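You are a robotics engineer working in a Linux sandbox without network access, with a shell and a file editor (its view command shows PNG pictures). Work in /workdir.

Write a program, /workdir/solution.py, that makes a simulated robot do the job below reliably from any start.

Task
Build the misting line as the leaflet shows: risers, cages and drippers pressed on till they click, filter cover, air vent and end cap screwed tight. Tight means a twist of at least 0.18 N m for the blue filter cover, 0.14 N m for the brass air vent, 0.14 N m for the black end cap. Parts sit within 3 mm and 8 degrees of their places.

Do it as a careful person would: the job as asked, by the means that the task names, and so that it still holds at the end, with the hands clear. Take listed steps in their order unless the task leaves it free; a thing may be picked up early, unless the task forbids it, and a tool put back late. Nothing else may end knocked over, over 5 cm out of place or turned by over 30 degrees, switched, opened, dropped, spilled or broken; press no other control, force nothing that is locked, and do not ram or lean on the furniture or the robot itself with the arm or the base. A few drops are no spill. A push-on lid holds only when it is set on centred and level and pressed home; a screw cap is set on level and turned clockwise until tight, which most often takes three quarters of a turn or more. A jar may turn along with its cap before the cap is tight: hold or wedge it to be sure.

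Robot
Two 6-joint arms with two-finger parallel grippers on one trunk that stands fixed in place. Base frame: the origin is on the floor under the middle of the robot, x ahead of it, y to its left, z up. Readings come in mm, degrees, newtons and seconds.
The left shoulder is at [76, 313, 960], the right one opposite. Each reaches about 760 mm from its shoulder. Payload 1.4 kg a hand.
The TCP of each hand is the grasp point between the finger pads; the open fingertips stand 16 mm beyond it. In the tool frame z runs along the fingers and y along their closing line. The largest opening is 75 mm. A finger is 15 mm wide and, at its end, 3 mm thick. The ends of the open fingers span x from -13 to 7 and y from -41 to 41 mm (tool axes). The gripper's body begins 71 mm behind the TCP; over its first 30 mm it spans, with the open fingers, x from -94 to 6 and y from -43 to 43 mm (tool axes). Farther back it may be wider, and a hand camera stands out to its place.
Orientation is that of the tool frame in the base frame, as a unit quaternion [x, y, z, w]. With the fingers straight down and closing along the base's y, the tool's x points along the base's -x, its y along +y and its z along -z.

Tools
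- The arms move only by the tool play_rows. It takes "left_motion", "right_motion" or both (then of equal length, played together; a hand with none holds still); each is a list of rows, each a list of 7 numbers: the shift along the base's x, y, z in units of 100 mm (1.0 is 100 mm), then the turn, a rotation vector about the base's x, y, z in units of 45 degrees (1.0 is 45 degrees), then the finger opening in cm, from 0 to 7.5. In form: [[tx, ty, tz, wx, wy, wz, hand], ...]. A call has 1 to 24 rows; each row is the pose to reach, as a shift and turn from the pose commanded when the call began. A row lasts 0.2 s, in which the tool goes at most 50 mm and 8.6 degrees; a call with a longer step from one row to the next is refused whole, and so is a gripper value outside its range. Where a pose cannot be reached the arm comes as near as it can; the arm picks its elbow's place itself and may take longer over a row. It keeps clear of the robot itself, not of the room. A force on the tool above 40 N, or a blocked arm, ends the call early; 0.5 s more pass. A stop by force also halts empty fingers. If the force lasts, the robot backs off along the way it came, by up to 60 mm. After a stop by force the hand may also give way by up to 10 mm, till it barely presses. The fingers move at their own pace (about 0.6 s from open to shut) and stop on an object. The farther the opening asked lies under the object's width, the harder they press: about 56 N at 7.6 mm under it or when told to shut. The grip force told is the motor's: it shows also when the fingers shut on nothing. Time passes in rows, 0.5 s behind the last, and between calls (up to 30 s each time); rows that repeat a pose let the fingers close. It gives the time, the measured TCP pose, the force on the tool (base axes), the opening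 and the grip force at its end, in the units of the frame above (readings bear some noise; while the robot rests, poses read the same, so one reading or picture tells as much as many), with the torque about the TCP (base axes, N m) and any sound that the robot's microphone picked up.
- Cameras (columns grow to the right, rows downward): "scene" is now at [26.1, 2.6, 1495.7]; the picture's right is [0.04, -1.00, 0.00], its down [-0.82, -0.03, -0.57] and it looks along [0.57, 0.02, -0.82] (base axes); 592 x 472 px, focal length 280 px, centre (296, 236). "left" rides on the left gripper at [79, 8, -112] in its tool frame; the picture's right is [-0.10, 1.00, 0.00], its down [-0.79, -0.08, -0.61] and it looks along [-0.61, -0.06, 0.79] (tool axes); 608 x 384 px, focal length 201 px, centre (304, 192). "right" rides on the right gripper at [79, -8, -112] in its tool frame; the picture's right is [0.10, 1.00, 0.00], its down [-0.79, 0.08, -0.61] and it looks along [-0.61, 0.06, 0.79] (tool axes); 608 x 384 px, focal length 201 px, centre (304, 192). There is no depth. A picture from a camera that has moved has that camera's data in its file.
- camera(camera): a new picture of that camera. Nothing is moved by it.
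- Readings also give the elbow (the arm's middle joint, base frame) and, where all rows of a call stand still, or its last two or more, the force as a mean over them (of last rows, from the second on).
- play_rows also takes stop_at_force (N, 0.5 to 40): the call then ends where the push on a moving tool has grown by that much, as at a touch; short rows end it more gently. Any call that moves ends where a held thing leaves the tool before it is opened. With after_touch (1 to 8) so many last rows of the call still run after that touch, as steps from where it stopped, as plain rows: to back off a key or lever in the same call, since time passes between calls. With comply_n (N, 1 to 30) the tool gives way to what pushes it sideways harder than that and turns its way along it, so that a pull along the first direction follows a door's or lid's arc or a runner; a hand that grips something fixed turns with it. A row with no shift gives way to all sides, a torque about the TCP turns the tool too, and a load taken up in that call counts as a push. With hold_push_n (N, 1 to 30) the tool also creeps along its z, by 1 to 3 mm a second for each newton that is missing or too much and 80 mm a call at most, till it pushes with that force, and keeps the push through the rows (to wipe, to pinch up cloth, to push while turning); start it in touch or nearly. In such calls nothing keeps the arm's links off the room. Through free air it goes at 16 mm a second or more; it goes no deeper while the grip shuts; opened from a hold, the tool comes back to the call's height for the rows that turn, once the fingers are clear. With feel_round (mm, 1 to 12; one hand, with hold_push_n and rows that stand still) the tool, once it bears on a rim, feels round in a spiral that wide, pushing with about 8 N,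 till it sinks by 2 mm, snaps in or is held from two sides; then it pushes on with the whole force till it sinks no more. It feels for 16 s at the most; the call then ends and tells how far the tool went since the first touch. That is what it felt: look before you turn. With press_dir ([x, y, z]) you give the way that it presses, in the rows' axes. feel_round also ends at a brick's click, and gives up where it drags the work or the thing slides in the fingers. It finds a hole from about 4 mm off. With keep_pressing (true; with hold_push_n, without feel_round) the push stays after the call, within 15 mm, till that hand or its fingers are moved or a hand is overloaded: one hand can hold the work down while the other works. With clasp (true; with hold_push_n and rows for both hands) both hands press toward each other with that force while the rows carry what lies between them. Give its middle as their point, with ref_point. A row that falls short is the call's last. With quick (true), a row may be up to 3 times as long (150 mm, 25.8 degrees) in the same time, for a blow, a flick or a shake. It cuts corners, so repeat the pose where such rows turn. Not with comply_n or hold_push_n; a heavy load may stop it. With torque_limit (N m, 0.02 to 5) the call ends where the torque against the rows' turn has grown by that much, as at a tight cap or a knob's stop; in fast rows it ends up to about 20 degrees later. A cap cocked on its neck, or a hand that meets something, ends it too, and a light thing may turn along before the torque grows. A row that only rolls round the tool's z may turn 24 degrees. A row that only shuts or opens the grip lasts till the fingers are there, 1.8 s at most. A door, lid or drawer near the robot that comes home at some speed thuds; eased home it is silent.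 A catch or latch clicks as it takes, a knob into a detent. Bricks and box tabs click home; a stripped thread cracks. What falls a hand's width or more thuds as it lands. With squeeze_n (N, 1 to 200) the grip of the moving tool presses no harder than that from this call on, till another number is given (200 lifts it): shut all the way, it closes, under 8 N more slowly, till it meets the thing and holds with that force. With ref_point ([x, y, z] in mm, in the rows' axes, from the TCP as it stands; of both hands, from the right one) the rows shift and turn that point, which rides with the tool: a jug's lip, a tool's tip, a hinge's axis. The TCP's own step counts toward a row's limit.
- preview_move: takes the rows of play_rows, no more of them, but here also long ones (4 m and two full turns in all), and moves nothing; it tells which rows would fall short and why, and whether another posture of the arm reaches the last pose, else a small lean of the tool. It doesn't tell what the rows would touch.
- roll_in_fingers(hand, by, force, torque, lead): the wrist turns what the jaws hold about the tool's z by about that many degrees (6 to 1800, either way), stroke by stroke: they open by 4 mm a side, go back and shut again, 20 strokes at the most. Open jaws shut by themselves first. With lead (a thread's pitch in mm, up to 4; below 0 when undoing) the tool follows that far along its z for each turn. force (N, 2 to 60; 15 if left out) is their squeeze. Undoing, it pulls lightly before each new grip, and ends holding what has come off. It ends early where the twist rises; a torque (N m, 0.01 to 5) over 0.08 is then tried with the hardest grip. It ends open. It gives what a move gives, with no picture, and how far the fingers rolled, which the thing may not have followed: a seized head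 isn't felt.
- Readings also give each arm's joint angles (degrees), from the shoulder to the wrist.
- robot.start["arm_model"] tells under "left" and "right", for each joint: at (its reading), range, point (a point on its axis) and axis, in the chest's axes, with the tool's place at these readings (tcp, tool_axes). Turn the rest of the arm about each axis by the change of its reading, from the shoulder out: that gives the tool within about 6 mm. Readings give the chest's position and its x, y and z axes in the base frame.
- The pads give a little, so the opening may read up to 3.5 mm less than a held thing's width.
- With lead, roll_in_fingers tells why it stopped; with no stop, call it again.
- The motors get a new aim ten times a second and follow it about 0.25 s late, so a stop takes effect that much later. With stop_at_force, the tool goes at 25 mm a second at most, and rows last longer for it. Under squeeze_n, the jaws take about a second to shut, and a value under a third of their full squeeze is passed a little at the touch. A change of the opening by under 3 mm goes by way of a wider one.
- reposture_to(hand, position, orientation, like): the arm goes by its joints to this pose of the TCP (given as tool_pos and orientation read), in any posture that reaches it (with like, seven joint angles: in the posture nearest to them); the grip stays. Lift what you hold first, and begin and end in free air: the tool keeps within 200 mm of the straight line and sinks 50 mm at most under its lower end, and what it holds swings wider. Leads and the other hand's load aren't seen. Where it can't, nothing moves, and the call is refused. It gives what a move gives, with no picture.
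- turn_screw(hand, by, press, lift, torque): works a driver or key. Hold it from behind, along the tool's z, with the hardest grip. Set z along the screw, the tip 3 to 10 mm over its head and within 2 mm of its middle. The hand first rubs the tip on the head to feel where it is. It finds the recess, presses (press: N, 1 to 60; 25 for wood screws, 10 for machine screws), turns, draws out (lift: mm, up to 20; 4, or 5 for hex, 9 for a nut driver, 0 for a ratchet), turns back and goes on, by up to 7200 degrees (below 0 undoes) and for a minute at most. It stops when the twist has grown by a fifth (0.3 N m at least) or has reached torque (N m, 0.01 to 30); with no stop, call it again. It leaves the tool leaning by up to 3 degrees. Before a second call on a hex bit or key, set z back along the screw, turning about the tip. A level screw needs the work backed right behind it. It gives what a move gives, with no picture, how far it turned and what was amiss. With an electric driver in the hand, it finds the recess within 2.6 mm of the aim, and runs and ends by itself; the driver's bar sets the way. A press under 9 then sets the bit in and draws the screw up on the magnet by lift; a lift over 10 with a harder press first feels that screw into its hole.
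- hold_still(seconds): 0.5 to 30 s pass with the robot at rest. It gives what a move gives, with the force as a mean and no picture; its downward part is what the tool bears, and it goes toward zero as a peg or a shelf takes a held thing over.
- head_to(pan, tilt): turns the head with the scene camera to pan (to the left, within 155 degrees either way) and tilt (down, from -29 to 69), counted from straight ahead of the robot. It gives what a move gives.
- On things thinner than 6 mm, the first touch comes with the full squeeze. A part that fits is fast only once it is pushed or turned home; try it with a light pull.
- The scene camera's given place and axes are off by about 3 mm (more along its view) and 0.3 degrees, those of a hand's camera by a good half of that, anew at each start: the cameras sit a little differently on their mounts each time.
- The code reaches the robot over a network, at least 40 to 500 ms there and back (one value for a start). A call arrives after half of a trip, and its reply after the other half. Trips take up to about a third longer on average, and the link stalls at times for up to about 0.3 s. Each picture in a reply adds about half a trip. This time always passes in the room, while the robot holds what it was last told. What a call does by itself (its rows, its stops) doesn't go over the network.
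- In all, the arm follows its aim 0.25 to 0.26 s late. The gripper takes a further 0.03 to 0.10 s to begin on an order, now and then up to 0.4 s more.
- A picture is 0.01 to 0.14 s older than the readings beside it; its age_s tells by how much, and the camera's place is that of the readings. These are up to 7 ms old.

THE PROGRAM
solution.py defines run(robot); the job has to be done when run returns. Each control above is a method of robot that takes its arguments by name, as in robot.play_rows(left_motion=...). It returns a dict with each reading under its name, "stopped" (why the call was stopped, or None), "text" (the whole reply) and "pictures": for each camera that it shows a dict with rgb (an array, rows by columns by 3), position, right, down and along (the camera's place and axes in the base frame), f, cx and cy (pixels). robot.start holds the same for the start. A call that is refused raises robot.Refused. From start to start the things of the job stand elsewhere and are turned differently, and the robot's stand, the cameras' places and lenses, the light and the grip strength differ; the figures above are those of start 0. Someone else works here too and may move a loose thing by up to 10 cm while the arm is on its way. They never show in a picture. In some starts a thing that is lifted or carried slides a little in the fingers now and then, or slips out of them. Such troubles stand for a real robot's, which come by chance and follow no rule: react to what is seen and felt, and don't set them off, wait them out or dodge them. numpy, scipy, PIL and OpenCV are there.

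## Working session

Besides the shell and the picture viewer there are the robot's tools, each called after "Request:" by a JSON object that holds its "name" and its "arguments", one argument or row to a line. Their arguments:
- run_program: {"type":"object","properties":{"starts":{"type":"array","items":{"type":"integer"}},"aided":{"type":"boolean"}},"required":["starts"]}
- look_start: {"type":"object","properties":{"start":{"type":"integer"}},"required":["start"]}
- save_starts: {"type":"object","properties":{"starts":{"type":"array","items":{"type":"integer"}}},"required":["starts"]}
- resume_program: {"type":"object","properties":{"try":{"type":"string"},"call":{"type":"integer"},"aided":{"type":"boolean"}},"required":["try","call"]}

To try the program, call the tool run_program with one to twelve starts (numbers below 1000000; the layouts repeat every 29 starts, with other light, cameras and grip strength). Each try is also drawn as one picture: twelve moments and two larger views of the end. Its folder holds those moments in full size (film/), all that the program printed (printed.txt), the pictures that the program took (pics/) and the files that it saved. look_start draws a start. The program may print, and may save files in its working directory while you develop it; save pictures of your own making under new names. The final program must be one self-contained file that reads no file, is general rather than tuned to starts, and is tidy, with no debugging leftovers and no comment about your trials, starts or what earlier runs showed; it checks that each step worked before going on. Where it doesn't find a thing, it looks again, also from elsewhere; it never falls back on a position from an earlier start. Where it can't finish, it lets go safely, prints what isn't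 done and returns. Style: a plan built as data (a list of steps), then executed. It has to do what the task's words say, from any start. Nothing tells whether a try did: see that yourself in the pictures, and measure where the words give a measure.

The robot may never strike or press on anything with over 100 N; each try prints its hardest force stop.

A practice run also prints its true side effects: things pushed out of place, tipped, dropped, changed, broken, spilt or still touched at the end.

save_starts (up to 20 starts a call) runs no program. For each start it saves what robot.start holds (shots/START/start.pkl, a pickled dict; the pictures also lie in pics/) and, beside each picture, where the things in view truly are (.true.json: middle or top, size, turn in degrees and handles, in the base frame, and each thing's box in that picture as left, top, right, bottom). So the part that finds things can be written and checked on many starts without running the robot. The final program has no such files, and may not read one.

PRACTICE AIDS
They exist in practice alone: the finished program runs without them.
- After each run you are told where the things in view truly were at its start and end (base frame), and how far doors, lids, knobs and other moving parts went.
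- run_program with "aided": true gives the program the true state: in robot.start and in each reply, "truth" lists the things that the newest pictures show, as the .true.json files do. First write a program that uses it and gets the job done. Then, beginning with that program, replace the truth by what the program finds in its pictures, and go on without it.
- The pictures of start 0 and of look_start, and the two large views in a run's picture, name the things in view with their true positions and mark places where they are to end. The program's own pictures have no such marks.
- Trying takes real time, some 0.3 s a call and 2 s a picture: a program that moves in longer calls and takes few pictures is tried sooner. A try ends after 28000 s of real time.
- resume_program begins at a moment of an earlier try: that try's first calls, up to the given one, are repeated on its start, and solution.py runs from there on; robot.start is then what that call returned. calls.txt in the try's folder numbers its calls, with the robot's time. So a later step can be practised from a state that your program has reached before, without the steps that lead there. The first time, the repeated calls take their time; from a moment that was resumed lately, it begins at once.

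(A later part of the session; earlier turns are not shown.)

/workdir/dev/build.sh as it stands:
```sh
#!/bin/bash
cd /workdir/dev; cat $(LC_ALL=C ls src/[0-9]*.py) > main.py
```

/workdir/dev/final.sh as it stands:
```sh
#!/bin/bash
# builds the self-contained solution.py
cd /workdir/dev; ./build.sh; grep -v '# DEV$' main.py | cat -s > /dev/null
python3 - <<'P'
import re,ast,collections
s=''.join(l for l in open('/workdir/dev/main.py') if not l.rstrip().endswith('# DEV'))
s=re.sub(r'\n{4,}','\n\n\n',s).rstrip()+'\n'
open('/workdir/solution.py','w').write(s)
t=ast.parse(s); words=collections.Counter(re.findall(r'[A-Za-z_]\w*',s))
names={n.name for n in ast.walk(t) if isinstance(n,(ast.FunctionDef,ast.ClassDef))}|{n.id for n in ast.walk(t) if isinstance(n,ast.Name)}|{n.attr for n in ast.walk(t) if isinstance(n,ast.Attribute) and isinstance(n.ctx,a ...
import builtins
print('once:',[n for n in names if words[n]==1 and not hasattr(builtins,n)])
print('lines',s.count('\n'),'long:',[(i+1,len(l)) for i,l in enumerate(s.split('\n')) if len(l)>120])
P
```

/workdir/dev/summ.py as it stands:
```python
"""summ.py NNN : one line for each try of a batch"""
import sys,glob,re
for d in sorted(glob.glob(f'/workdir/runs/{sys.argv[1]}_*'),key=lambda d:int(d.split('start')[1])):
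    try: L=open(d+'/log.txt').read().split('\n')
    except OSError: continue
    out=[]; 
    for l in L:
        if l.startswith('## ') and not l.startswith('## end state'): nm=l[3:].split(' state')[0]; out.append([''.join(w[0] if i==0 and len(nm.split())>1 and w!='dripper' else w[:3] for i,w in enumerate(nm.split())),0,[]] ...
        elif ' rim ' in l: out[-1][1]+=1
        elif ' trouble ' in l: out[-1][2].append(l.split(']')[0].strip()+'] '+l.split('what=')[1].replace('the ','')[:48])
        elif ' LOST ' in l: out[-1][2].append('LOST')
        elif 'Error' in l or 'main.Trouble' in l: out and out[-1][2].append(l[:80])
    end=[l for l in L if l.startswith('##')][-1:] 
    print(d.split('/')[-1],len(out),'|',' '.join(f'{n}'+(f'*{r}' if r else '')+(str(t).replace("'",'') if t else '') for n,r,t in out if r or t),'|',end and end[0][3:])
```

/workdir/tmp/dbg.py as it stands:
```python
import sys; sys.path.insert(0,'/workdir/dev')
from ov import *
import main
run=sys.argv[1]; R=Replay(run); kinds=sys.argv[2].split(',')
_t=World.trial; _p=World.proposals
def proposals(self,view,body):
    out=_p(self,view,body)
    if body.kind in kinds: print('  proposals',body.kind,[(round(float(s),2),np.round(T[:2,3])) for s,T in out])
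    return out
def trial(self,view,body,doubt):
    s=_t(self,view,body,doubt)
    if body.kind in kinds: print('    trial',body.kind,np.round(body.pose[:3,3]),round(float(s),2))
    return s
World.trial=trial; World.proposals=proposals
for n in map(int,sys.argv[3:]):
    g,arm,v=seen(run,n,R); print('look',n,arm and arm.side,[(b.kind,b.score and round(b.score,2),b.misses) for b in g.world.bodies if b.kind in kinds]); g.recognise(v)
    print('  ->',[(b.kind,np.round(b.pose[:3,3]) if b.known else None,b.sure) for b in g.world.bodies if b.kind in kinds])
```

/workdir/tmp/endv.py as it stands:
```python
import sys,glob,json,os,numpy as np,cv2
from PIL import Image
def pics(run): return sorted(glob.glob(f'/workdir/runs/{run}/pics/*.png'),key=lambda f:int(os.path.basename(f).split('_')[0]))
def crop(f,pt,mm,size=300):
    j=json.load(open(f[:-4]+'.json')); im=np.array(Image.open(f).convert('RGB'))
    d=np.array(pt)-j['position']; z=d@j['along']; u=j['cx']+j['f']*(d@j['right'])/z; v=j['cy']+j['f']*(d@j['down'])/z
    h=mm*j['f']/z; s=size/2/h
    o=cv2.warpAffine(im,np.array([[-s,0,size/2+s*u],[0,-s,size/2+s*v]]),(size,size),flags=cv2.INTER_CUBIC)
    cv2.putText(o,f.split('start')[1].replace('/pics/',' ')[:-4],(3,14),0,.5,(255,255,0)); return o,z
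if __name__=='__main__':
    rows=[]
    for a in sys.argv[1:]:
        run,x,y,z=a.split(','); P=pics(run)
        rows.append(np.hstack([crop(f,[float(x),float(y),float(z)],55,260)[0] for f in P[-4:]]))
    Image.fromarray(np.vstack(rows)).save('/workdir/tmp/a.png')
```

```bash
cd /workdir/dev; time python3 ../tmp/dbg.py 048_start5023 "seal,seal stand" 4 6 8 10 13 15 17 2>&1 | cut -c1-220; python3 ../tmp/dbg.py 048_start5025 "seal,seal stand" 4 6 8 2>&1 | cut -c1-220; cat tfind.py | head -40; cat ../tmp/solution_drive.py
```

```text
look 4 None [('seal stand', None, 0), ('seal', None, 0)]
  proposals seal stand [(0.5, array([429., 231.])), (0.5, array([666.,  30.])), (0.48, array([687.,  42.])), (0.43, array([480., 159.])), (0.4, array([672., -93.])), (0.36, array([ 672., -138.]))]
    trial seal stand [429. 231. 740.] 0.0
    trial seal stand [666.  30. 740.] 0.0
    trial seal stand [687.  42. 740.] 0.0
    trial seal stand [480. 159. 740.] 0.0
    trial seal stand [672. -93. 740.] 0.0
    trial seal stand [ 670. -145.  740.] 0.83
  -> [('seal stand', None, False), ('seal', None, True)]
look 6 left [('seal stand', None, 0), ('seal', None, 0)]
  proposals seal stand [(0.53, array([486., 147.])), (0.48, array([702.,  -6.])), (0.46, array([ 693., -204.])), (0.45, array([ 699., -147.])), (0.19, array([702.,  66.])), (0.15, array([ 597., -207.]))]
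    trial seal stand [498. 151. 740.] 0.04
    trial seal stand [698. -14. 740.] 0.06
    trial seal stand [ 679. -207.  740.] 0.27
    trial seal stand [ 669. -143.  740.] 0.76
    trial seal stand [710.  84. 740.] 0.31
    trial seal stand [ 614. -210.  740.] 0.38
  -> [('seal stand', array([ 670., -145.,  740.]), False), ('seal', array([ 670., -145.,  756.]), True)]
look 8 left [('seal stand', None, 1), ('seal', 0.23, 1)]
  proposals seal stand [(0.32, array([705., -39.])), (0.29, array([708., -57.])), (0.29, array([ 690., -246.])), (0.29, array([ 690., -195.])), (0.25, array([ 705., -237.])), (0.25, array([ 708., -189.]))]
    trial seal stand [706. -32. 740.] 0.17
    trial seal stand [700. -65. 740.] 0.03
    trial seal stand [ 681. -239.  740.] 0.64
    trial seal stand [ 680. -185.  740.] 0.65
    trial seal stand [ 707. -236.  740.] 0.01
    trial seal stand [ 682. -189.  740.] 0.48
  -> [('seal stand', None, False), ('seal', None, True)]
look 10 left [('seal stand', None, 0), ('seal', None, 1)]
  proposals seal stand [(0.48, array([705.,  -6.])), (0.44, array([ 708., -201.])), (0.41, array([ 708., -147.])), (0.41, array([ 723., -135.])), (0.4, array([ 720., -186.])), (0.15, array([576., 231.]))]
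    trial seal stand [703. -24. 740.] 0.32
    trial seal stand [ 700. -200.  740.] 0.54
    trial seal stand [ 699. -145.  740.] 0.53
    trial seal stand [ 716. -121.  740.] 0.15
    trial seal stand [ 717. -175.  740.] 0.17
    trial seal stand [577. 234. 740.] 0.16
  -> [('seal stand', array([ 670., -145.,  740.]), False), ('seal', array([ 670., -145.,  756.]), True)]
look 13 right [('seal stand', None, 1), ('seal', 0.04, 2)]
  proposals seal stand [(0.53, array([426., 237.])), (0.46, array([591., 324.])), (0.45, array([477., 201.])), (0.39, array([576., 306.])), (0.35, array([567., 267.])), (0.33, array([696., -54.]))]
    trial seal stand [429. 228. 740.] 0.81
    trial seal stand [587. 327. 740.] 0.07
    trial seal stand [462. 194. 740.] 0.12
    trial seal stand [576. 306. 740.] 0.0
    trial seal stand [567. 267. 740.] 0.0
    trial seal stand [667. -50. 740.] 0.22
  -> [('seal stand', array([429., 228., 740.]), True), ('seal', array([429., 228., 756.]), True)]
look 15 right [('seal stand', None, 0), ('seal', None, 0)]
    trial seal [ 668. -146.  755.] 0.01
  proposals seal [(0.45, array([ 561., -138.])), (0.42, array([714., 171.])), (0.37, array([708., 120.])), (0.32, array([693., -51.])), (0.31, array([ 549., -102.])), (0.3, array([714., -45.]))]
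    trial seal [ 569. -138.  740.] 0.05
    trial seal [731. 156. 740.] 0.21
    trial seal [708. 122. 740.] 0.12
    trial seal [673. -69. 740.] 0.23
    trial seal [ 561. -105.  740.] 0.03
    trial seal [707. -40. 740.] 0.09
  -> [('seal stand', array([ 670., -145.,  740.]), False), ('seal', None, False)]
look 17 right [('seal stand', None, 0), ('seal', None, 0)]
    trial seal [ 669. -144.  756.] 0.01
  proposals seal [(0.72, array([429., 270.])), (0.72, array([474., 246.])), (0.71, array([456., 237.])), (0.57, array([765., -75.])), (0.43, array([ 729., -135.])), (0.4, array([516., 195.]))]
    trial seal [433. 256. 740.] 0.42
    trial seal [484. 242. 740.] 0.08
    trial seal [433. 256. 740.] 0.43
    trial seal [765. -75. 740.] 0.07
    trial seal [ 722. -127.  740.] 0.1
    trial seal [516. 196. 740.] 0.04
  -> [('seal stand', array([ 670., -145.,  740.]), False), ('seal', None, False)]
Traceback (most recent call last):
  File "/workdir/dev/../tmp/dbg.py", line 16, in <module>
    g,arm,v=seen(run,n,R); print('look',n,arm and arm.side,[(b.kind,b.score and round(b.score,2),b.misses) for b in g.world.bodies if b.kind in kinds]); g.recognise(v)
            ~~~~^^^^^^^^^
  File "/workdir/dev/ov.py", line 7, in seen
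    g=fix(pickle.load(open(f'/workdir/runs/{run}/state/{n-1}.pkl','rb'))); g.robot=R or Replay(run); g.robot.n=n-1
                      ~~~~^^^^^^^^^^^^^^^^^^^^^^^^^^^^^^^^^^^^^^^^^^^^^
FileNotFoundError: [Errno 2] No such file or directory: '/workdir/runs/048_start5025/state/3.pkl'
import sys,pickle,json,time
from main import *
from PIL import Image
np.set_printoptions(suppress=True,linewidth=160,precision=2)
KINDS=["manifold","leaflet","riser block","nozzle block","seal stand","seal","green riser","yellow riser","blue riser"]+["dripper"]*2+["nozzle"]*3+["cover","vent","screen","end cap"]+["cage"]*3+["spinner"]*3
NAMES={'seal':'rubber seal','screen':'filter screen','cover':'blue filter cover','vent':'brass air vent','end cap':'black end cap','dripper':'red dripper','nozzle':'orange nozzle','spinner':'white spinner','cage':'grey cage'}
def draw(w,v,scale=3,crop=None):
    im=cv2.resize(np.clip(v.rgb,0,255).astype(np.uint8),None,fx=scale,fy=scale,interpolation=cv2.INTER_CUBIC)
    for b,l,H in w.sights(v):
        off,q=v.match(l,l.uv,1.5)
        for uv,o,qq in zip(l.uv,off,q):
            x,y=((uv+.5)*scale-.5).round().astype(int); im[y:y+2,x:x+2]=(0,255,0) if qq>.3 and abs(o)<.7 else (255,0,255)
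    if crop is not None: im=im[int(crop[1]*scale):int(crop[3]*scale),int(crop[0]*scale):int(crop[2]*scale)]
    return np.ascontiguousarray(im[::-1,::-1]) if v.camera.parent else im
def compare(w,truth):
    out=[]
    for b in w.bodies:
        ts=[t for t in truth if t['name']==NAMES.get(b.kind,b.kind)]
        if not b.known: out.append(f'{b.kind}:NONE'); continue
        if not ts: continue
        d=min(np.linalg.norm(b.pose[:2,3]-t['centre'][:2]) for t in ts)
        if d>(9 if b.kind!="leaflet" else 20): out.append(f"{b.kind}:{d:.0f}({b.score or 0:.2f},{getattr(b,'best',0):.2f})")
    return ' '.join(out)
if __name__=='__main__':
    ims=[]
    for k in map(int,sys.argv[1:]):
        st=pickle.load(open(f'/workdir/shots/{k}/start.pkl','rb')); t0=time.time()
        truth=[t for c in('scene','left','right') for t in json.load(open(f'/workdir/shots/{k}/pics/000_{c}.true.json'))['things']]
        w=World(); L,R=Arm(w,st,'left'),Arm(w,st,'right'); head=Body(w,'camera'); head.put(None,picture_pose(st['pictures']['scene']),spread(2,3,.3,.3))
        v=View(st['pictures']['scene'],head)
        for b in w.bodies:
            if b.parent is None: w.find(v,b)
        t1=time.time(); w.observe(v)
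        print(k,f'{t1-t0:.1f}s {time.time()-t1:.1f}s',w.line.pose[:2,3] if w.line.known else None,compare(w,truth),"|"," ".join(f"{b.best:.2f}" for b in w.bodies[:15]))
        c=v.project(np.array([[560,0,760.]]))[0][0]; ims.append(draw(w,v,3,[c[0]-145,c[1]-100,c[0]-145+290,c[1]+50])[:449,:869])
    if len(ims)%2==0: Image.fromarray(np.vstack([np.hstack(ims[i:i+2]) for i in range(0,min(len(ims),6),2)])).save('/workdir/tmp/a.png')
import sys; sys.path.insert(0,'/workdir/dev')
from drive import drive
def run(robot): drive(robot)
real	0m11.647s
user	0m14.478s
sys	0m0.388s
```

```bash
cd /workdir/dev; ls ../shots | tr '\n' ' '; (timeout 280 python3 tfind.py 0 1 2 3 4 5 6 7 8 9 10 11 12 13 14 > ../tmp/tf_a.txt 2>&1 &  timeout 280 python3 tfind.py 15 16 17 18 19 20 21 22 23 24 25 26 27 > ../tmp/tf_b.txt 2>&1; wait); cut -d'|' -f1 ../tmp/tf_a.txt ../tmp/tf_b.txt | cut -c1-200
```

```text
0 1 10 11 12 13 14 15 16 17 18 19 2 20 21 22 23 24 25 26 27 28 3 4 5 6 7 8 9 0 7.7s 0.3s [622.83 221.26] nozzle block:NONE cage:NONE cage:NONE cage:NONE spinner:NONE spinner:NONE spinner:NONE nozzle:NONE nozzle:NONE nozzle:NONE 
1 7.8s 0.3s [624.47 227.43] spinner:NONE 
2 8.1s 0.2s [632.45 229.24] nozzle block:NONE seal stand:NONE cover:NONE screen:584(0.66,1.34) cage:NONE cage:NONE cage:NONE spinner:NONE spinner:NONE spinner:NONE blue riser:9(0.00,0.00) nozzle:NONE 
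3 8.8s 0.4s [625.9  188.88] screen:11(0.77,1.48) cage:10(0.74,1.29) cage:11(0.68,1.22) spinner:9(0.76,1.36) nozzle:10(0.87,0.00) nozzle:10(0.85,0.00) nozzle:10(0.85,0.00) 
4 8.5s 0.2s [630.65 228.1 ] nozzle block:NONE vent:NONE cage:NONE cage:NONE spinner:NONE spinner:NONE spinner:NONE nozzle:NONE nozzle:NONE nozzle:NONE 
5 9.1s 0.3s [623.59 228.75] screen:510(0.67,1.36) cage:NONE spinner:NONE spinner:NONE spinner:NONE 
6 9.3s 0.2s [626.01 227.61] spinner:NONE spinner:NONE spinner:NONE 
7 9.7s 0.6s [626.77 224.72] cover:NONE screen:558(0.52,1.19) cage:NONE 
8 9.2s 0.4s [622.14 286.28] spinner:NONE spinner:NONE spinner:NONE 
9 9.5s 0.3s [624.64 229.21] nozzle block:NONE seal stand:NONE cover:NONE screen:NONE cage:NONE cage:NONE cage:NONE nozzle:NONE nozzle:NONE nozzle:NONE seal:NONE 
10 9.7s 0.3s [623.83 230.54] nozzle block:NONE cover:NONE screen:NONE cage:NONE cage:NONE cage:NONE end cap:NONE spinner:125(0.65,1.30) nozzle:NONE nozzle:NONE nozzle:NONE 
11 9.4s 0.2s [629.06 226.6 ] seal stand:NONE cover:NONE screen:479(0.70,1.38) cage:NONE spinner:NONE spinner:NONE spinner:NONE seal:NONE 
12 9.1s 0.2s [574.44 177.18] spinner:NONE spinner:NONE spinner:NONE 
13 7.8s 0.3s [624.99 232.78] cover:NONE screen:658(0.62,1.29) cage:NONE spinner:NONE spinner:NONE 
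14 8.0s 0.2s [625.91 228.85] screen:649(0.60,1.30) cage:NONE spinner:NONE spinner:NONE spinner:NONE 
15 7.6s 0.3s [627.49 229.13] nozzle block:NONE seal stand:NONE cage:NONE cage:NONE spinner:NONE spinner:NONE spinner:NONE nozzle:NONE nozzle:NONE nozzle:NONE seal:NONE 
16 8.2s 0.3s [622.91 234.68] seal stand:NONE cover:NONE screen:570(0.57,1.22) cage:NONE seal:NONE 
17 7.9s 0.5s [623.06 236.28] seal stand:NONE cover:NONE screen:651(0.58,1.30) cage:NONE spinner:NONE spinner:NONE spinner:NONE seal:NONE 
18 8.9s 0.2s [627.67 232.55]  
19 8.3s 0.3s [629.67 226.99] spinner:NONE spinner:NONE spinner:NONE 
20 9.5s 0.3s [617.36 224.8 ] spinner:NONE spinner:NONE spinner:NONE 
21 8.9s 0.2s [575.62 178.14] seal stand:NONE cover:NONE cage:NONE cage:NONE spinner:NONE spinner:NONE spinner:NONE seal:NONE 
22 9.3s 0.5s [623.59 228.06] nozzle block:NONE cage:NONE cage:NONE spinner:NONE spinner:NONE spinner:NONE nozzle:NONE nozzle:NONE nozzle:NONE 
23 9.5s 0.3s [624.44 227.1 ] nozzle block:NONE cover:NONE screen:NONE cage:NONE cage:NONE cage:NONE spinner:NONE spinner:NONE spinner:NONE nozzle:NONE nozzle:NONE nozzle:NONE 
24 9.3s 0.3s [620.64 231.59] seal stand:NONE cover:NONE screen:544(0.57,1.25) cage:NONE spinner:NONE spinner:NONE spinner:NONE seal:NONE 
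25 9.5s 0.3s [631.71 232.14] seal stand:NONE cover:NONE vent:NONE screen:530(0.55,1.25) cage:10(0.85,1.38) cage:NONE spinner:NONE spinner:NONE spinner:NONE seal:NONE 
26 10.9s 0.2s [624.21 232.48] cover:NONE screen:551(0.60,1.23) cage:NONE spinner:NONE spinner:NONE spinner:NONE 
27 9.2s 0.3s [626.68 230.69] cover:NONE vent:NONE screen:571(0.62,1.28) cage:NONE spinner:NONE spinner:NONE spinner:NONE 
```

```bash
cd /workdir/dev; ./final.sh; cp ../solution.py ../tmp/final_v6.py; cp ../tmp/solution_drive.py ../solution.py
```

```text
once: []
lines 2030 long: []
```

Request:
{"name": "run_program", "arguments": {
  "starts": [5023,5038,5039,5040,5041,5042,5043,5044,5045,5046,5048,5052]
}}

```text
start 5023: the program ran to its end; ended at 2190 s after 1032 calls; force stops 0; side effects: none; picture: runs/049_start5023/film.png
truly, at the start (base frame, mm): orange nozzle middle [490.0, -108.0, 768.0], turned -71.0 degrees; white spinner middle [445.0, 76.0, 745.0], turned -121.0 degrees; orange nozzle middle [504.0, -149.0, 768.0], turned -71.0 degrees; white spinner middle [405.0, 146.0, 745.0], turned -112.0 degrees; orange nozzle middle [518.0, -190.0, 768.0], turned -71.0 degrees; white spinner middle [463.0, 28.0, 745.0], turned -55.0 degrees; filter screen middle [525.0, 233.0, 775.0], turned -82.0 degrees; rubber seal middle [420.0, 232.0, 758.0], turned -93.0 degrees; green riser middle [537.0, 71.0, 790.0], turned -84.0 degrees; grey cage middle [430.0, -251.0, 761.0], turned -85.0 degrees; yellow riser middle [528.0, 161.0, 790.0], turned -84.0 degrees; grey cage middle [591.0, -237.0, 761.0], turned -92.0 degrees; blue riser middle [533.0, 116.0, 790.0], turned -84.0 degrees; grey cage middle [660.0, -304.0, 761.0], turned -71.0 degrees; red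 dripper middle [542.0, 26.0, 764.0], turned -84.0 degrees; red dripper middle [546.0, -19.0, 764.0], turned -84.0 degrees
truly, at the end (base frame, mm): orange nozzle middle [626.0, 40.0, 881.0], turned -54.0 degrees; white spinner middle [626.0, 100.0, 892.0], turned -111.0 degrees; orange nozzle middle [626.0, 100.0, 881.0], turned -46.0 degrees; white spinner middle [626.0, 39.0, 892.0], turned -112.0 degrees; orange nozzle middle [625.0, -19.0, 881.0], turned -59.0 degrees; white spinner middle [625.0, -19.0, 892.0], turned -60.0 degrees; rubber seal middle [624.0, 230.0, 797.0], turned -90.0 degrees; green riser middle [625.0, 100.0, 833.0], turned -81.0 degrees; grey cage middle [625.0, 100.0, 888.0], turned -48.0 degrees; yellow riser middle [625.0, 40.0, 833.0], turned -95.0 degrees; grey cage middle [625.0, -20.0, 888.0], turned -72.0 degrees; blue riser middle [625.0, -20.0, 833.0], turned -100.0 degrees; grey cage middle [625.0, 40.0, 888.0], turned -41.0 degrees; red dripper middle [625.0, -115.0, 807.0], turned -156.0 degrees; red dripper middle [625.0, -73.0, 807.0], turned -92.0 degrees; blue filter cover middle [625.0, 230.0, 839.0], turned -141.0 degrees
blue spinner: the spinner isn't where it was

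start 5038: the program ran to its end; ended at 1862 s after 971 calls; force stops 0; side effects: none; picture: runs/049_start5038/film.png
truly, at the start (base frame, mm): orange nozzle middle [457.0, -129.0, 768.0], turned -95.0 degrees; white spinner middle [346.0, 91.0, 745.0], turned -115.0 degrees; orange nozzle middle [453.0, -171.0, 768.0], turned -95.0 degrees; white spinner middle [377.0, 9.0, 745.0], turned -68.0 degrees; orange nozzle middle [449.0, -214.0, 768.0], turned -95.0 degrees; white spinner middle [331.0, -65.0, 745.0], turned -111.0 degrees; filter screen middle [369.0, 263.0, 775.0], turned -119.0 degrees; rubber seal middle [439.0, 222.0, 758.0], turned -89.0 degrees; green riser middle [480.0, 45.0, 790.0], turned -80.0 degrees; grey cage middle [358.0, -216.0, 761.0], turned -126.0 degrees; yellow riser middle [463.0, 133.0, 790.0], turned -80.0 degrees; grey cage middle [644.0, -230.0, 761.0], turned -60.0 degrees; blue riser middle [472.0, 89.0, 790.0], turned -80.0 degrees; grey cage middle [553.0, -329.0, 761.0], turned -95.0 degrees; red dripper middle [488.0, 0.0, 764.0], turned -80.0 degrees; red dripper middle [496.0, -44.0, 764.0], turned -80.0 degrees
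truly, at the end (base frame, mm): orange nozzle middle [576.0, 50.0, 881.0], turned -74.0 degrees; white spinner middle [575.0, -71.0, 892.0], turned -145.0 degrees; orange nozzle middle [574.0, -71.0, 881.0], turned -90.0 degrees; white spinner middle [576.0, -10.0, 892.0], turned -82.0 degrees; orange nozzle middle [575.0, -11.0, 881.0], turned -79.0 degrees; white spinner middle [576.0, 50.0, 892.0], turned -83.0 degrees; rubber seal middle [574.0, 180.0, 797.0], turned -91.0 degrees; green riser middle [575.0, 50.0, 833.0], turned -74.0 degrees; grey cage middle [575.0, 50.0, 888.0], turned -92.0 degrees; yellow riser middle [575.0, -10.0, 833.0], turned -98.0 degrees; grey cage middle [575.0, -70.0, 888.0], turned -42.0 degrees; blue riser middle [575.0, -70.0, 833.0], turned -99.0 degrees; grey cage middle [575.0, -10.0, 888.0], turned -64.0 degrees; red dripper middle [575.0, -165.0, 807.0], turned -155.0 degrees; red dripper middle [575.0, -123.0, 807.0], turned -91.0 degrees; blue filter cover middle [575.0, 180.0, 839.0], turned -118.0 degrees

start 5039: the program ran to its end; ended at 1999 s after 982 calls; force stops 0; side effects: none; picture: runs/049_start5039/film.png
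truly, at the start (base frame, mm): orange nozzle middle [493.0, -92.0, 768.0], turned -75.0 degrees; white spinner middle [378.0, 102.0, 745.0], turned -91.0 degrees; orange nozzle middle [504.0, -134.0, 768.0], turned -75.0 degrees; white spinner middle [447.0, 140.0, 745.0], turned -82.0 degrees; orange nozzle middle [515.0, -175.0, 768.0], turned -75.0 degrees; white spinner middle [381.0, -19.0, 745.0], turned -81.0 degrees; filter screen middle [413.0, 229.0, 775.0], turned -88.0 degrees; rubber seal middle [503.0, 272.0, 758.0], turned -111.0 degrees; green riser middle [507.0, 71.0, 790.0], turned -87.0 degrees; grey cage middle [421.0, -190.0, 761.0], turned -97.0 degrees; yellow riser middle [502.0, 161.0, 790.0], turned -87.0 degrees; grey cage middle [540.0, -303.0, 761.0], turned -124.0 degrees; blue riser middle [505.0, 116.0, 790.0], turned -87.0 degrees; grey cage middle [734.0, -295.0, 761.0], turned -92.0 degrees; red dripper middle [509.0, 26.0, 764.0], turned -87.0 degrees; red dripper middle [512.0, -19.0, 764.0], turned -87.0 degrees
truly, at the end (base frame, mm): orange nozzle middle [626.0, 40.0, 881.0], turned -57.0 degrees; white spinner middle [626.0, 40.0, 892.0], turned -85.0 degrees; orange nozzle middle [626.0, 100.0, 881.0], turned -51.0 degrees; white spinner middle [626.0, -20.0, 892.0], turned -105.0 degrees; orange nozzle middle [625.0, -20.0, 881.0], turned -66.0 degrees; white spinner middle [626.0, 100.0, 892.0], turned -56.0 degrees; rubber seal middle [625.0, 230.0, 797.0], turned -115.0 degrees; green riser middle [625.0, 100.0, 833.0], turned -80.0 degrees; grey cage middle [625.0, 100.0, 888.0], turned -63.0 degrees; yellow riser middle [625.0, 40.0, 833.0], turned -95.0 degrees; grey cage middle [625.0, 40.0, 888.0], turned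 -93.0 degrees; blue riser middle [625.0, -20.0, 833.0], turned -105.0 degrees; grey cage middle [625.0, -20.0, 888.0], turned -65.0 degrees; red dripper middle [625.0, -115.0, 807.0], turned -111.0 degrees; red dripper middle [625.0, -73.0, 807.0], turned -97.0 degrees; blue filter cover middle [625.0, 230.0, 839.0], turned -73.0 degrees

start 5040: the program ran to its end; ended at 2012 s after 1029 calls; force stops 0; side effects: none; picture: runs/049_start5040/film.png
truly, at the start (base frame, mm): orange nozzle middle [517.0, -62.0, 768.0], turned -105.0 degrees; white spinner middle [444.0, 110.0, 745.0], turned -106.0 degrees; orange nozzle middle [506.0, -104.0, 768.0], turned -105.0 degrees; white spinner middle [425.0, 48.0, 745.0], turned -89.0 degrees; orange nozzle middle [495.0, -145.0, 768.0], turned -105.0 degrees; white spinner middle [442.0, -24.0, 745.0], turned -89.0 degrees; filter screen middle [554.0, 304.0, 775.0], turned -104.0 degrees; rubber seal middle [413.0, 195.0, 758.0], turned -123.0 degrees; green riser middle [536.0, 97.0, 790.0], turned -96.0 degrees; grey cage middle [477.0, -299.0, 761.0], turned -65.0 degrees; yellow riser middle [546.0, 186.0, 790.0], turned -96.0 degrees; grey cage middle [710.0, -288.0, 761.0], turned -54.0 degrees; blue riser middle [541.0, 142.0, 790.0], turned -96.0 degrees; grey cage middle [641.0, -280.0, 761.0], turned -57.0 degrees; red dripper middle [532.0, 52.0, 764.0], turned -96.0 degrees; red dripper middle [527.0, 7.0, 764.0], turned -96.0 degrees
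truly, at the end (base frame, mm): orange nozzle middle [626.0, -20.0, 881.0], turned -107.0 degrees; orange nozzle middle [625.0, 100.0, 881.0], turned -82.0 degrees; white spinner middle [626.0, 40.0, 892.0], turned -78.0 degrees; orange nozzle middle [626.0, 40.0, 881.0], turned -82.0 degrees; white spinner middle [626.0, 99.0, 892.0], turned -67.0 degrees; rubber seal middle [624.0, 230.0, 797.0], turned -113.0 degrees; green riser middle [625.0, 100.0, 833.0], turned -93.0 degrees; grey cage middle [625.0, 100.0, 888.0], turned -30.0 degrees; yellow riser middle [625.0, 40.0, 833.0], turned -107.0 degrees; grey cage middle [625.0, 40.0, 888.0], turned -24.0 degrees; blue riser middle [625.0, -20.0, 833.0], turned -113.0 degrees; grey cage middle [625.0, -20.0, 888.0], turned -32.0 degrees; red dripper middle [625.0, -115.0, 807.0], turned -121.0 degrees; red dripper middle [625.0, -73.0, 807.0], turned -107.0 degrees; blue filter cover middle [625.0, 230.0, 839.0], turned -110.0 degrees; brass air vent middle [625.0, 158.0, 814.0], turned -66.0 degrees

start 5041: the program ran to its end; ended at 2094 s after 1089 calls; force stops 0; side effects: none; picture: runs/049_start5041/film.png
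truly, at the start (base frame, mm): orange nozzle middle [519.0, -89.0, 768.0], turned -102.0 degrees; white spinner middle [392.0, 44.0, 745.0], turned -99.0 degrees; orange nozzle middle [510.0, -132.0, 768.0], turned -102.0 degrees; white spinner middle [383.0, 89.0, 745.0], turned -78.0 degrees; orange nozzle middle [501.0, -174.0, 768.0], turned -102.0 degrees; white spinner middle [554.0, 47.0, 745.0], turned -68.0 degrees; filter screen middle [574.0, 309.0, 775.0], turned -118.0 degrees; rubber seal middle [505.0, 249.0, 758.0], turned -108.0 degrees; green riser middle [500.0, 75.0, 790.0], turned -89.0 degrees; grey cage middle [471.0, -240.0, 761.0], turned -94.0 degrees; yellow riser middle [498.0, 165.0, 790.0], turned -89.0 degrees; grey cage middle [540.0, -240.0, 761.0], turned -123.0 degrees; blue riser middle [499.0, 120.0, 790.0], turned -89.0 degrees; grey cage middle [675.0, -285.0, 761.0], turned -105.0 degrees; red dripper middle [502.0, 30.0, 764.0], turned -89.0 degrees; red dripper middle [503.0, -15.0, 764.0], turned -89.0 degrees
truly, at the end (base frame, mm): orange nozzle middle [625.0, -20.0, 881.0], turned -103.0 degrees; white spinner middle [626.0, 100.0, 892.0], turned -80.0 degrees; orange nozzle middle [626.0, 100.0, 881.0], turned -76.0 degrees; white spinner middle [625.0, 40.0, 892.0], turned -68.0 degrees; orange nozzle middle [626.0, 40.0, 881.0], turned -78.0 degrees; white spinner middle [626.0, -20.0, 892.0], turned -96.0 degrees; rubber seal middle [624.0, 229.0, 797.0], turned -108.0 degrees; green riser middle [625.0, 100.0, 833.0], turned -82.0 degrees; grey cage middle [625.0, 100.0, 888.0], turned -58.0 degrees; yellow riser middle [625.0, 40.0, 833.0], turned -97.0 degrees; grey cage middle [625.0, 40.0, 888.0],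 turned -98.0 degrees; blue riser middle [625.0, -20.0, 833.0], turned -96.0 degrees; grey cage middle [625.0, -20.0, 888.0], turned -79.0 degrees; red dripper middle [625.0, -115.0, 807.0], turned -120.0 degrees; red dripper middle [625.0, -73.0, 807.0], turned -100.0 degrees; blue filter cover middle [625.0, 230.0, 839.0], turned -105.0 degrees
end cap: the end cap doesn't go home

start 5042: the program ran to its end; ended at 1938 s after 1038 calls; force stops 0; side effects: none; picture: runs/049_start5042/film.png
truly, at the start (base frame, mm): orange nozzle middle [528.0, -93.0, 768.0], turned -115.0 degrees; white spinner middle [466.0, 80.0, 745.0], turned -107.0 degrees; orange nozzle middle [510.0, -132.0, 768.0], turned -115.0 degrees; white spinner middle [407.0, 60.0, 745.0], turned -106.0 degrees; orange nozzle middle [492.0, -171.0, 768.0], turned -115.0 degrees; white spinner middle [451.0, 40.0, 745.0], turned -106.0 degrees; filter screen middle [559.0, 288.0, 775.0], turned -74.0 degrees; rubber seal middle [417.0, 215.0, 758.0], turned -92.0 degrees; green riser middle [525.0, 72.0, 790.0], turned -86.0 degrees; grey cage middle [561.0, -321.0, 761.0], turned -110.0 degrees; yellow riser middle [520.0, 162.0, 790.0], turned -86.0 degrees; grey cage middle [539.0, -254.0, 761.0], turned -77.0 degrees; blue riser middle [522.0, 117.0, 790.0], turned -86.0 degrees; grey cage middle [750.0, -239.0, 761.0], turned -88.0 degrees; red dripper middle [528.0, 27.0, 764.0], turned -86.0 degrees; red dripper middle [531.0, -18.0, 764.0], turned -86.0 degrees
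truly, at the end (base frame, mm): orange nozzle middle [626.0, -20.0, 881.0], turned -112.0 degrees; orange nozzle middle [626.0, 100.0, 881.0], turned -88.0 degrees; white spinner middle [626.0, 100.0, 892.0], turned -89.0 degrees; orange nozzle middle [626.0, 40.0, 881.0], turned -93.0 degrees; white spinner middle [626.0, 40.0, 892.0], turned -97.0 degrees; rubber seal middle [625.0, 231.0, 797.0], turned -86.0 degrees; green riser middle [625.0, 100.0, 833.0], turned -81.0 degrees; grey cage middle [625.0, 40.0, 888.0], turned -75.0 degrees; yellow riser middle [625.0, 40.0, 833.0], turned -95.0 degrees; grey cage middle [625.0, 100.0, 888.0], turned -47.0 degrees; blue riser middle [625.0, -20.0, 833.0], turned -104.0 degrees; grey cage middle [625.0, -20.0, 888.0], turned -67.0 degrees; red dripper middle [625.0, -115.0, 807.0], turned -116.0 degrees; red dripper middle [625.0, -73.0, 807.0], turned -98.0 degrees; blue filter cover middle [625.0, 230.0, 839.0], turned -94.0 degrees; brass air vent middle [625.0, 158.0, 814.0], turned -64.0 degrees

start 5043: the program ran to its end; ended at 2123 s after 1143 calls; force stops 0; side effects: none; picture: runs/049_start5043/film.png
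truly, at the start (base frame, mm): orange nozzle middle [523.0, -122.0, 768.0], turned -111.0 degrees; white spinner middle [407.0, 135.0, 745.0], turned -92.0 degrees; orange nozzle middle [508.0, -162.0, 768.0], turned -111.0 degrees; white spinner middle [387.0, -5.0, 745.0], turned -95.0 degrees; orange nozzle middle [493.0, -203.0, 768.0], turned -111.0 degrees; white spinner middle [427.0, -30.0, 745.0], turned -101.0 degrees; filter screen middle [565.0, 298.0, 775.0], turned -115.0 degrees; rubber seal middle [440.0, 260.0, 758.0], turned -107.0 degrees; green riser middle [500.0, 72.0, 790.0], turned -80.0 degrees; grey cage middle [574.0, -327.0, 761.0], turned -75.0 degrees; yellow riser middle [485.0, 161.0, 790.0], turned -80.0 degrees; grey cage middle [594.0, -265.0, 761.0], turned -79.0 degrees; blue riser middle [492.0, 116.0, 790.0], turned -80.0 degrees; grey cage middle [671.0, -266.0, 761.0], turned -121.0 degrees; red dripper middle [508.0, 28.0, 764.0], turned -80.0 degrees; red dripper middle [515.0, -17.0, 764.0], turned -80.0 degrees
truly, at the end (base frame, mm): orange nozzle middle [626.0, 100.0, 881.0], turned -87.0 degrees; white spinner middle [626.0, 40.0, 892.0], turned -91.0 degrees; orange nozzle middle [625.0, 40.0, 881.0], turned -84.0 degrees; white spinner middle [626.0, 100.0, 892.0], turned -55.0 degrees; orange nozzle middle [626.0, -20.0, 881.0], turned -96.0 degrees; rubber seal middle [625.0, 230.0, 797.0], turned -108.0 degrees; green riser middle [625.0, 100.0, 833.0], turned -73.0 degrees; grey cage middle [625.0, 100.0, 888.0], turned -38.0 degrees; yellow riser middle [625.0, 40.0, 833.0], turned -87.0 degrees; grey cage middle [625.0, -20.0, 888.0], turned -56.0 degrees; blue riser middle [625.0, -20.0, 833.0],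 turned -99.0 degrees; grey cage middle [625.0, 40.0, 888.0], turned -93.0 degrees; red dripper middle [625.0, -115.0, 807.0], turned -111.0 degrees; red dripper middle [625.0, -73.0, 807.0], turned -90.0 degrees; blue filter cover middle [625.0, 230.0, 839.0], turned -99.0 degrees; brass air vent middle [625.0, 158.0, 814.0], turned -91.0 degrees
green spinner: the spinner isn't where it was

start 5044: the program ran to its end; ended at 2137 s after 1053 calls; force stops 0; side effects: none; picture: runs/049_start5044/film.png
truly, at the start (base frame, mm): orange nozzle middle [529.0, -99.0, 768.0], turned -82.0 degrees; white spinner middle [424.0, 181.0, 745.0], turned -73.0 degrees; orange nozzle middle [535.0, -142.0, 768.0], turned -82.0 degrees; white spinner middle [421.0, 30.0, 745.0], turned -99.0 degrees; orange nozzle middle [541.0, -184.0, 768.0], turned -82.0 degrees; white spinner middle [419.0, -31.0, 745.0], turned -98.0 degrees; filter screen middle [550.0, 301.0, 775.0], turned -125.0 degrees; rubber seal middle [454.0, 261.0, 758.0], turned -95.0 degrees; green riser middle [484.0, 98.0, 790.0], turned -86.0 degrees; grey cage middle [612.0, -319.0, 761.0], turned -59.0 degrees; yellow riser middle [478.0, 187.0, 790.0], turned -86.0 degrees; grey cage middle [533.0, -281.0, 761.0], turned -118.0 degrees; blue riser middle [481.0, 143.0, 790.0], turned -86.0 degrees; grey cage middle [751.0, -197.0, 761.0], turned -102.0 degrees; red dripper middle [488.0, 53.0, 764.0], turned -86.0 degrees; red dripper middle [491.0, 8.0, 764.0], turned -86.0 degrees
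truly, at the end (base frame, mm): orange nozzle middle [625.0, 100.0, 881.0], turned -56.0 degrees; orange nozzle middle [625.0, 41.0, 881.0], turned -66.0 degrees; white spinner middle [625.0, 41.0, 892.0], turned -88.0 degrees; orange nozzle middle [626.0, -20.0, 881.0], turned -70.0 degrees; white spinner middle [625.0, 101.0, 892.0], turned -70.0 degrees; rubber seal middle [624.0, 230.0, 797.0], turned -71.0 degrees; green riser middle [625.0, 100.0, 833.0], turned -81.0 degrees; grey cage middle [625.0, 40.0, 888.0], turned -25.0 degrees; yellow riser middle [625.0, 40.0, 833.0], turned -96.0 degrees; grey cage middle [625.0, 100.0, 888.0], turned -84.0 degrees; blue riser middle [625.0, -20.0, 833.0], turned -106.0 degrees; grey cage middle [625.0, -20.0, 888.0], turned -91.0 degrees; red dripper middle [625.0, -115.0, 807.0], turned -120.0 degrees; red dripper middle [625.0, -73.0, 807.0], turned -99.0 degrees; blue filter cover middle [625.0, 230.0, 839.0], turned -110.0 degrees; brass air vent middle [625.0, 158.0, 814.0], turned -45.0 degrees
green spinner: the spinner isn't where it was

start 5045: the program ran to its end; ended at 2200 s after 1095 calls; force stops 0; side effects: none; picture: runs/049_start5045/film.png
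truly, at the start (base frame, mm): orange nozzle middle [520.0, -120.0, 768.0], turned -88.0 degrees; white spinner middle [554.0, 104.0, 745.0], turned -108.0 degrees; orange nozzle middle [521.0, -163.0, 768.0], turned -88.0 degrees; white spinner middle [397.0, 103.0, 745.0], turned -89.0 degrees; orange nozzle middle [522.0, -206.0, 768.0], turned -88.0 degrees; white spinner middle [539.0, -34.0, 745.0], turned -84.0 degrees; filter screen middle [413.0, 216.0, 775.0], turned -82.0 degrees; rubber seal middle [527.0, 263.0, 758.0], turned -108.0 degrees; green riser middle [485.0, 93.0, 790.0], turned -88.0 degrees; grey cage middle [475.0, -267.0, 761.0], turned -100.0 degrees; yellow riser middle [482.0, 183.0, 790.0], turned -88.0 degrees; grey cage middle [589.0, -289.0, 761.0], turned -88.0 degrees; blue riser middle [483.0, 138.0, 790.0], turned -88.0 degrees; grey cage middle [660.0, -300.0, 761.0], turned -63.0 degrees; red dripper middle [487.0, 48.0, 764.0], turned -88.0 degrees; red dripper middle [489.0, 3.0, 764.0], turned -88.0 degrees
truly, at the end (base frame, mm): orange nozzle middle [626.0, 100.0, 881.0], turned -66.0 degrees; white spinner middle [626.0, -19.0, 892.0], turned -115.0 degrees; orange nozzle middle [626.0, 40.0, 881.0], turned -66.0 degrees; white spinner middle [626.0, 100.0, 892.0], turned -79.0 degrees; orange nozzle middle [625.0, -20.0, 881.0], turned -72.0 degrees; white spinner middle [626.0, 41.0, 892.0], turned -71.0 degrees; rubber seal middle [625.0, 230.0, 797.0], turned -99.0 degrees; green riser middle [625.0, 100.0, 833.0], turned -82.0 degrees; grey cage middle [625.0, 100.0, 888.0], turned -65.0 degrees; yellow riser middle [625.0, 40.0, 833.0], turned -98.0 degrees; grey cage middle [625.0, -20.0, 888.0], turned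 -63.0 degrees; blue riser middle [625.0, -20.0, 833.0], turned -108.0 degrees; grey cage middle [625.0, 40.0, 888.0], turned -32.0 degrees; red dripper middle [625.0, -115.0, 807.0], turned -122.0 degrees; red dripper middle [625.0, -73.0, 807.0], turned -102.0 degrees; blue filter cover middle [625.0, 230.0, 839.0], turned -143.0 degrees

start 5046: the program ran to its end; ended at 1988 s after 1060 calls; force stops 0; side effects: none; picture: runs/049_start5046/film.png
truly, at the start (base frame, mm): orange nozzle middle [513.0, -68.0, 768.0], turned -105.0 degrees; white spinner middle [406.0, 112.0, 745.0], turned -91.0 degrees; orange nozzle middle [502.0, -110.0, 768.0], turned -105.0 degrees; white spinner middle [388.0, 33.0, 745.0], turned -104.0 degrees; orange nozzle middle [491.0, -151.0, 768.0], turned -105.0 degrees; white spinner middle [430.0, 24.0, 745.0], turned -83.0 degrees; filter screen middle [544.0, 381.0, 775.0], turned -108.0 degrees; rubber seal middle [475.0, 265.0, 758.0], turned -81.0 degrees; green riser middle [495.0, 96.0, 790.0], turned -98.0 degrees; grey cage middle [418.0, -250.0, 761.0], turned -77.0 degrees; yellow riser middle [508.0, 186.0, 790.0], turned -98.0 degrees; grey cage middle [585.0, -282.0, 761.0], turned -56.0 degrees; blue riser middle [502.0, 141.0, 790.0], turned -98.0 degrees; grey cage middle [664.0, -252.0, 761.0], turned -77.0 degrees; red dripper middle [489.0, 52.0, 764.0], turned -98.0 degrees; red dripper middle [482.0, 7.0, 764.0], turned -98.0 degrees
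truly, at the end (base frame, mm): orange nozzle middle [625.0, -21.0, 881.0], turned -107.0 degrees; white spinner middle [625.0, -21.0, 892.0], turned -117.0 degrees; orange nozzle middle [625.0, 39.0, 881.0], turned -88.0 degrees; white spinner middle [626.0, 100.0, 892.0], turned -85.0 degrees; orange nozzle middle [626.0, 100.0, 881.0], turned -78.0 degrees; white spinner middle [625.0, 39.0, 892.0], turned -71.0 degrees; rubber seal middle [625.0, 230.0, 797.0], turned -89.0 degrees; green riser middle [625.0, 100.0, 833.0], turned -94.0 degrees; grey cage middle [625.0, 100.0, 888.0], turned -39.0 degrees; yellow riser middle [625.0, 40.0, 833.0], turned -109.0 degrees; grey cage middle [625.0, 40.0, 888.0], turned -27.0 degrees; blue riser middle [625.0, -20.0, 833.0], turned -116.0 degrees; grey cage middle [625.0, -20.0, 888.0], turned -55.0 degrees; red dripper middle [625.0, -115.0, 807.0], turned -160.0 degrees; red dripper middle [625.0, -73.0, 807.0], turned -113.0 degrees; blue filter cover middle [625.0, 230.0, 839.0], turned -117.0 degrees

start 5048: the program ran to its end; ended at 2054 s after 1158 calls; force stops 0; side effects: none; picture: runs/049_start5048/film.png
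truly, at the start (base frame, mm): orange nozzle middle [503.0, -115.0, 768.0], turned -66.0 degrees; white spinner middle [416.0, 104.0, 745.0], turned -100.0 degrees; orange nozzle middle [520.0, -154.0, 768.0], turned -66.0 degrees; white spinner middle [417.0, 42.0, 745.0], turned -86.0 degrees; orange nozzle middle [537.0, -193.0, 768.0], turned -66.0 degrees; white spinner middle [482.0, -48.0, 745.0], turned -115.0 degrees; filter screen middle [551.0, 381.0, 775.0], turned -98.0 degrees; rubber seal middle [458.0, 277.0, 758.0], turned -130.0 degrees; green riser middle [507.0, 98.0, 790.0], turned -78.0 degrees; grey cage middle [400.0, -185.0, 761.0], turned -94.0 degrees; yellow riser middle [488.0, 186.0, 790.0], turned -78.0 degrees; grey cage middle [573.0, -298.0, 761.0], turned -58.0 degrees; blue riser middle [497.0, 142.0, 790.0], turned -78.0 degrees; grey cage middle [780.0, -278.0, 761.0], turned -100.0 degrees; red dripper middle [517.0, 54.0, 764.0], turned -78.0 degrees; red dripper middle [526.0, 10.0, 764.0], turned -78.0 degrees
truly, at the end (base frame, mm): orange nozzle middle [625.0, 100.0, 881.0], turned -46.0 degrees; white spinner middle [625.0, -20.0, 892.0], turned -121.0 degrees; orange nozzle middle [626.0, 40.0, 881.0], turned -46.0 degrees; white spinner middle [626.0, 40.0, 892.0], turned -74.0 degrees; orange nozzle middle [625.0, -20.0, 881.0], turned -51.0 degrees; white spinner middle [624.0, 100.0, 892.0], turned -94.0 degrees; rubber seal middle [624.0, 230.0, 797.0], turned -133.0 degrees; green riser middle [625.0, 100.0, 833.0], turned -73.0 degrees; grey cage middle [625.0, 100.0, 888.0], turned -58.0 degrees; yellow riser middle [625.0, 40.0, 833.0], turned -88.0 degrees; grey cage middle [625.0, 40.0, 888.0], turned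 -27.0 degrees; blue riser middle [625.0, -20.0, 833.0], turned -97.0 degrees; grey cage middle [625.0, -20.0, 888.0], turned -76.0 degrees; red dripper middle [625.0, -115.0, 807.0], turned -124.0 degrees; red dripper middle [625.0, -73.0, 807.0], turned -89.0 degrees; blue filter cover middle [625.0, 230.0, 839.0], turned -83.0 degrees
seal: the seal doesn't go in

start 5052: the program ran to its end; ended at 1992 s after 1012 calls; force stops 0; side effects: none; picture: runs/049_start5052/film.png
truly, at the start (base frame, mm): orange nozzle middle [490.0, -108.0, 768.0], turned -71.0 degrees; white spinner middle [445.0, 76.0, 745.0], turned -121.0 degrees; orange nozzle middle [504.0, -149.0, 768.0], turned -71.0 degrees; white spinner middle [405.0, 146.0, 745.0], turned -112.0 degrees; orange nozzle middle [518.0, -190.0, 768.0], turned -71.0 degrees; white spinner middle [463.0, 28.0, 745.0], turned -55.0 degrees; filter screen middle [525.0, 233.0, 775.0], turned -82.0 degrees; rubber seal middle [420.0, 232.0, 758.0], turned -93.0 degrees; green riser middle [537.0, 71.0, 790.0], turned -84.0 degrees; grey cage middle [430.0, -251.0, 761.0], turned -85.0 degrees; yellow riser middle [528.0, 161.0, 790.0], turned -84.0 degrees; grey cage middle [591.0, -237.0, 761.0], turned -92.0 degrees; blue riser middle [533.0, 116.0, 790.0], turned -84.0 degrees; grey cage middle [660.0, -304.0, 761.0], turned -71.0 degrees; red dripper middle [542.0, 26.0, 764.0], turned -84.0 degrees; red dripper middle [546.0, -19.0, 764.0], turned -84.0 degrees
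truly, at the end (base frame, mm): orange nozzle middle [626.0, 40.0, 881.0], turned -53.0 degrees; white spinner middle [624.0, -20.0, 892.0], turned -139.0 degrees; orange nozzle middle [626.0, 100.0, 881.0], turned -45.0 degrees; white spinner middle [626.0, 39.0, 892.0], turned -112.0 degrees; orange nozzle middle [625.0, -20.0, 881.0], turned -61.0 degrees; white spinner middle [626.0, 100.0, 892.0], turned -40.0 degrees; rubber seal middle [624.0, 230.0, 797.0], turned -89.0 degrees; green riser middle [625.0, 100.0, 833.0], turned -79.0 degrees; grey cage middle [625.0, 100.0, 888.0], turned -48.0 degrees; yellow riser middle [625.0, 40.0, 833.0], turned -94.0 degrees; grey cage middle [625.0, -20.0, 888.0], turned -73.0 degrees; blue riser middle [625.0, -20.0, 833.0], turned -100.0 degrees; grey cage middle [625.0, 40.0, 888.0], turned -40.0 degrees; red dripper middle [625.0, -115.0, 807.0], turned -155.0 degrees; red dripper middle [625.0, -73.0, 807.0], turned -93.0 degrees; blue filter cover middle [625.0, 230.0, 839.0], turned -141.0 degrees
```

```bash
cd /workdir/dev; python3 summ.py 049 2>&1 | cut -c1-250 | head -60; cd ..; python3 tmp/endv.py 049_start5040,625,-20,885 049_start5042,625,-20,885 049_start5043,625,-20,885 049_start5044,625,-20,885
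```

```text
049_start5023 19 | sea*1 cov*2 bspi["[853] spinner isnt where it was"] gcag*2 ycag*1 bcag*2 | end state 1032 t=2189.7 real=1621 cpu=81
049_start5038 19 | sea*8 gcag*1 bcag*3 | end state 971 t=1862.1 real=1341 cpu=73
049_start5039 19 | cov*1 gris*1 bcag*1 | end state 982 t=1998.5 real=1419 cpu=76
049_start5040 19 | sea*4 cov*2 ycag*1 bcag*2 | end state 1029 t=2011.7 real=1514 cpu=81
049_start5041 19 | sea*2 cov*1 ecap["[271] end cap doesnt go home"] gris*3 gcag*1 ycag*2 bcag*3 | end state 1089 t=2093.6 real=1613 cpu=81
049_start5042 19 | cov*1 gnoz*1 gcag*1 ycag*4 bcag*3 | end state 1038 t=1937.8 real=1446 cpu=79
049_start5043 19 | sea*8 cov*1 ecap*1 gnoz*2 gspi["[886] spinner isnt where it was"] gcag*3 ycag*1 bcag*4 | end state 1143 t=2122.7 real=1589 cpu=83
049_start5044 19 | cov*1 gspi["[814] spinner isnt where it was"] gcag*1 ycag*1 bcag*4 | end state 1053 t=2136.7 real=1546 cpu=88
049_start5045 19 | cov*4 dri2*2 ycag*2 bcag*6 | end state 1095 t=2200.1 real=1578 cpu=85
049_start5046 19 | sea*5 scr*1 cov*1 dri1*2 gcag*4 ycag*3 | end state 1060 t=1988.1 real=1465 cpu=76
049_start5048 19 | sea*14["[152] seal doesnt go in"] cov*3 gcag*2 bcag*1 | end state 1158 t=2053.5 real=1573 cpu=78
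049_start5052 19 | sea*6 cov*2 gcag*1 ycag*1 bcag*2 | end state 1012 t=1991.7 real=1444 cpu=80
```

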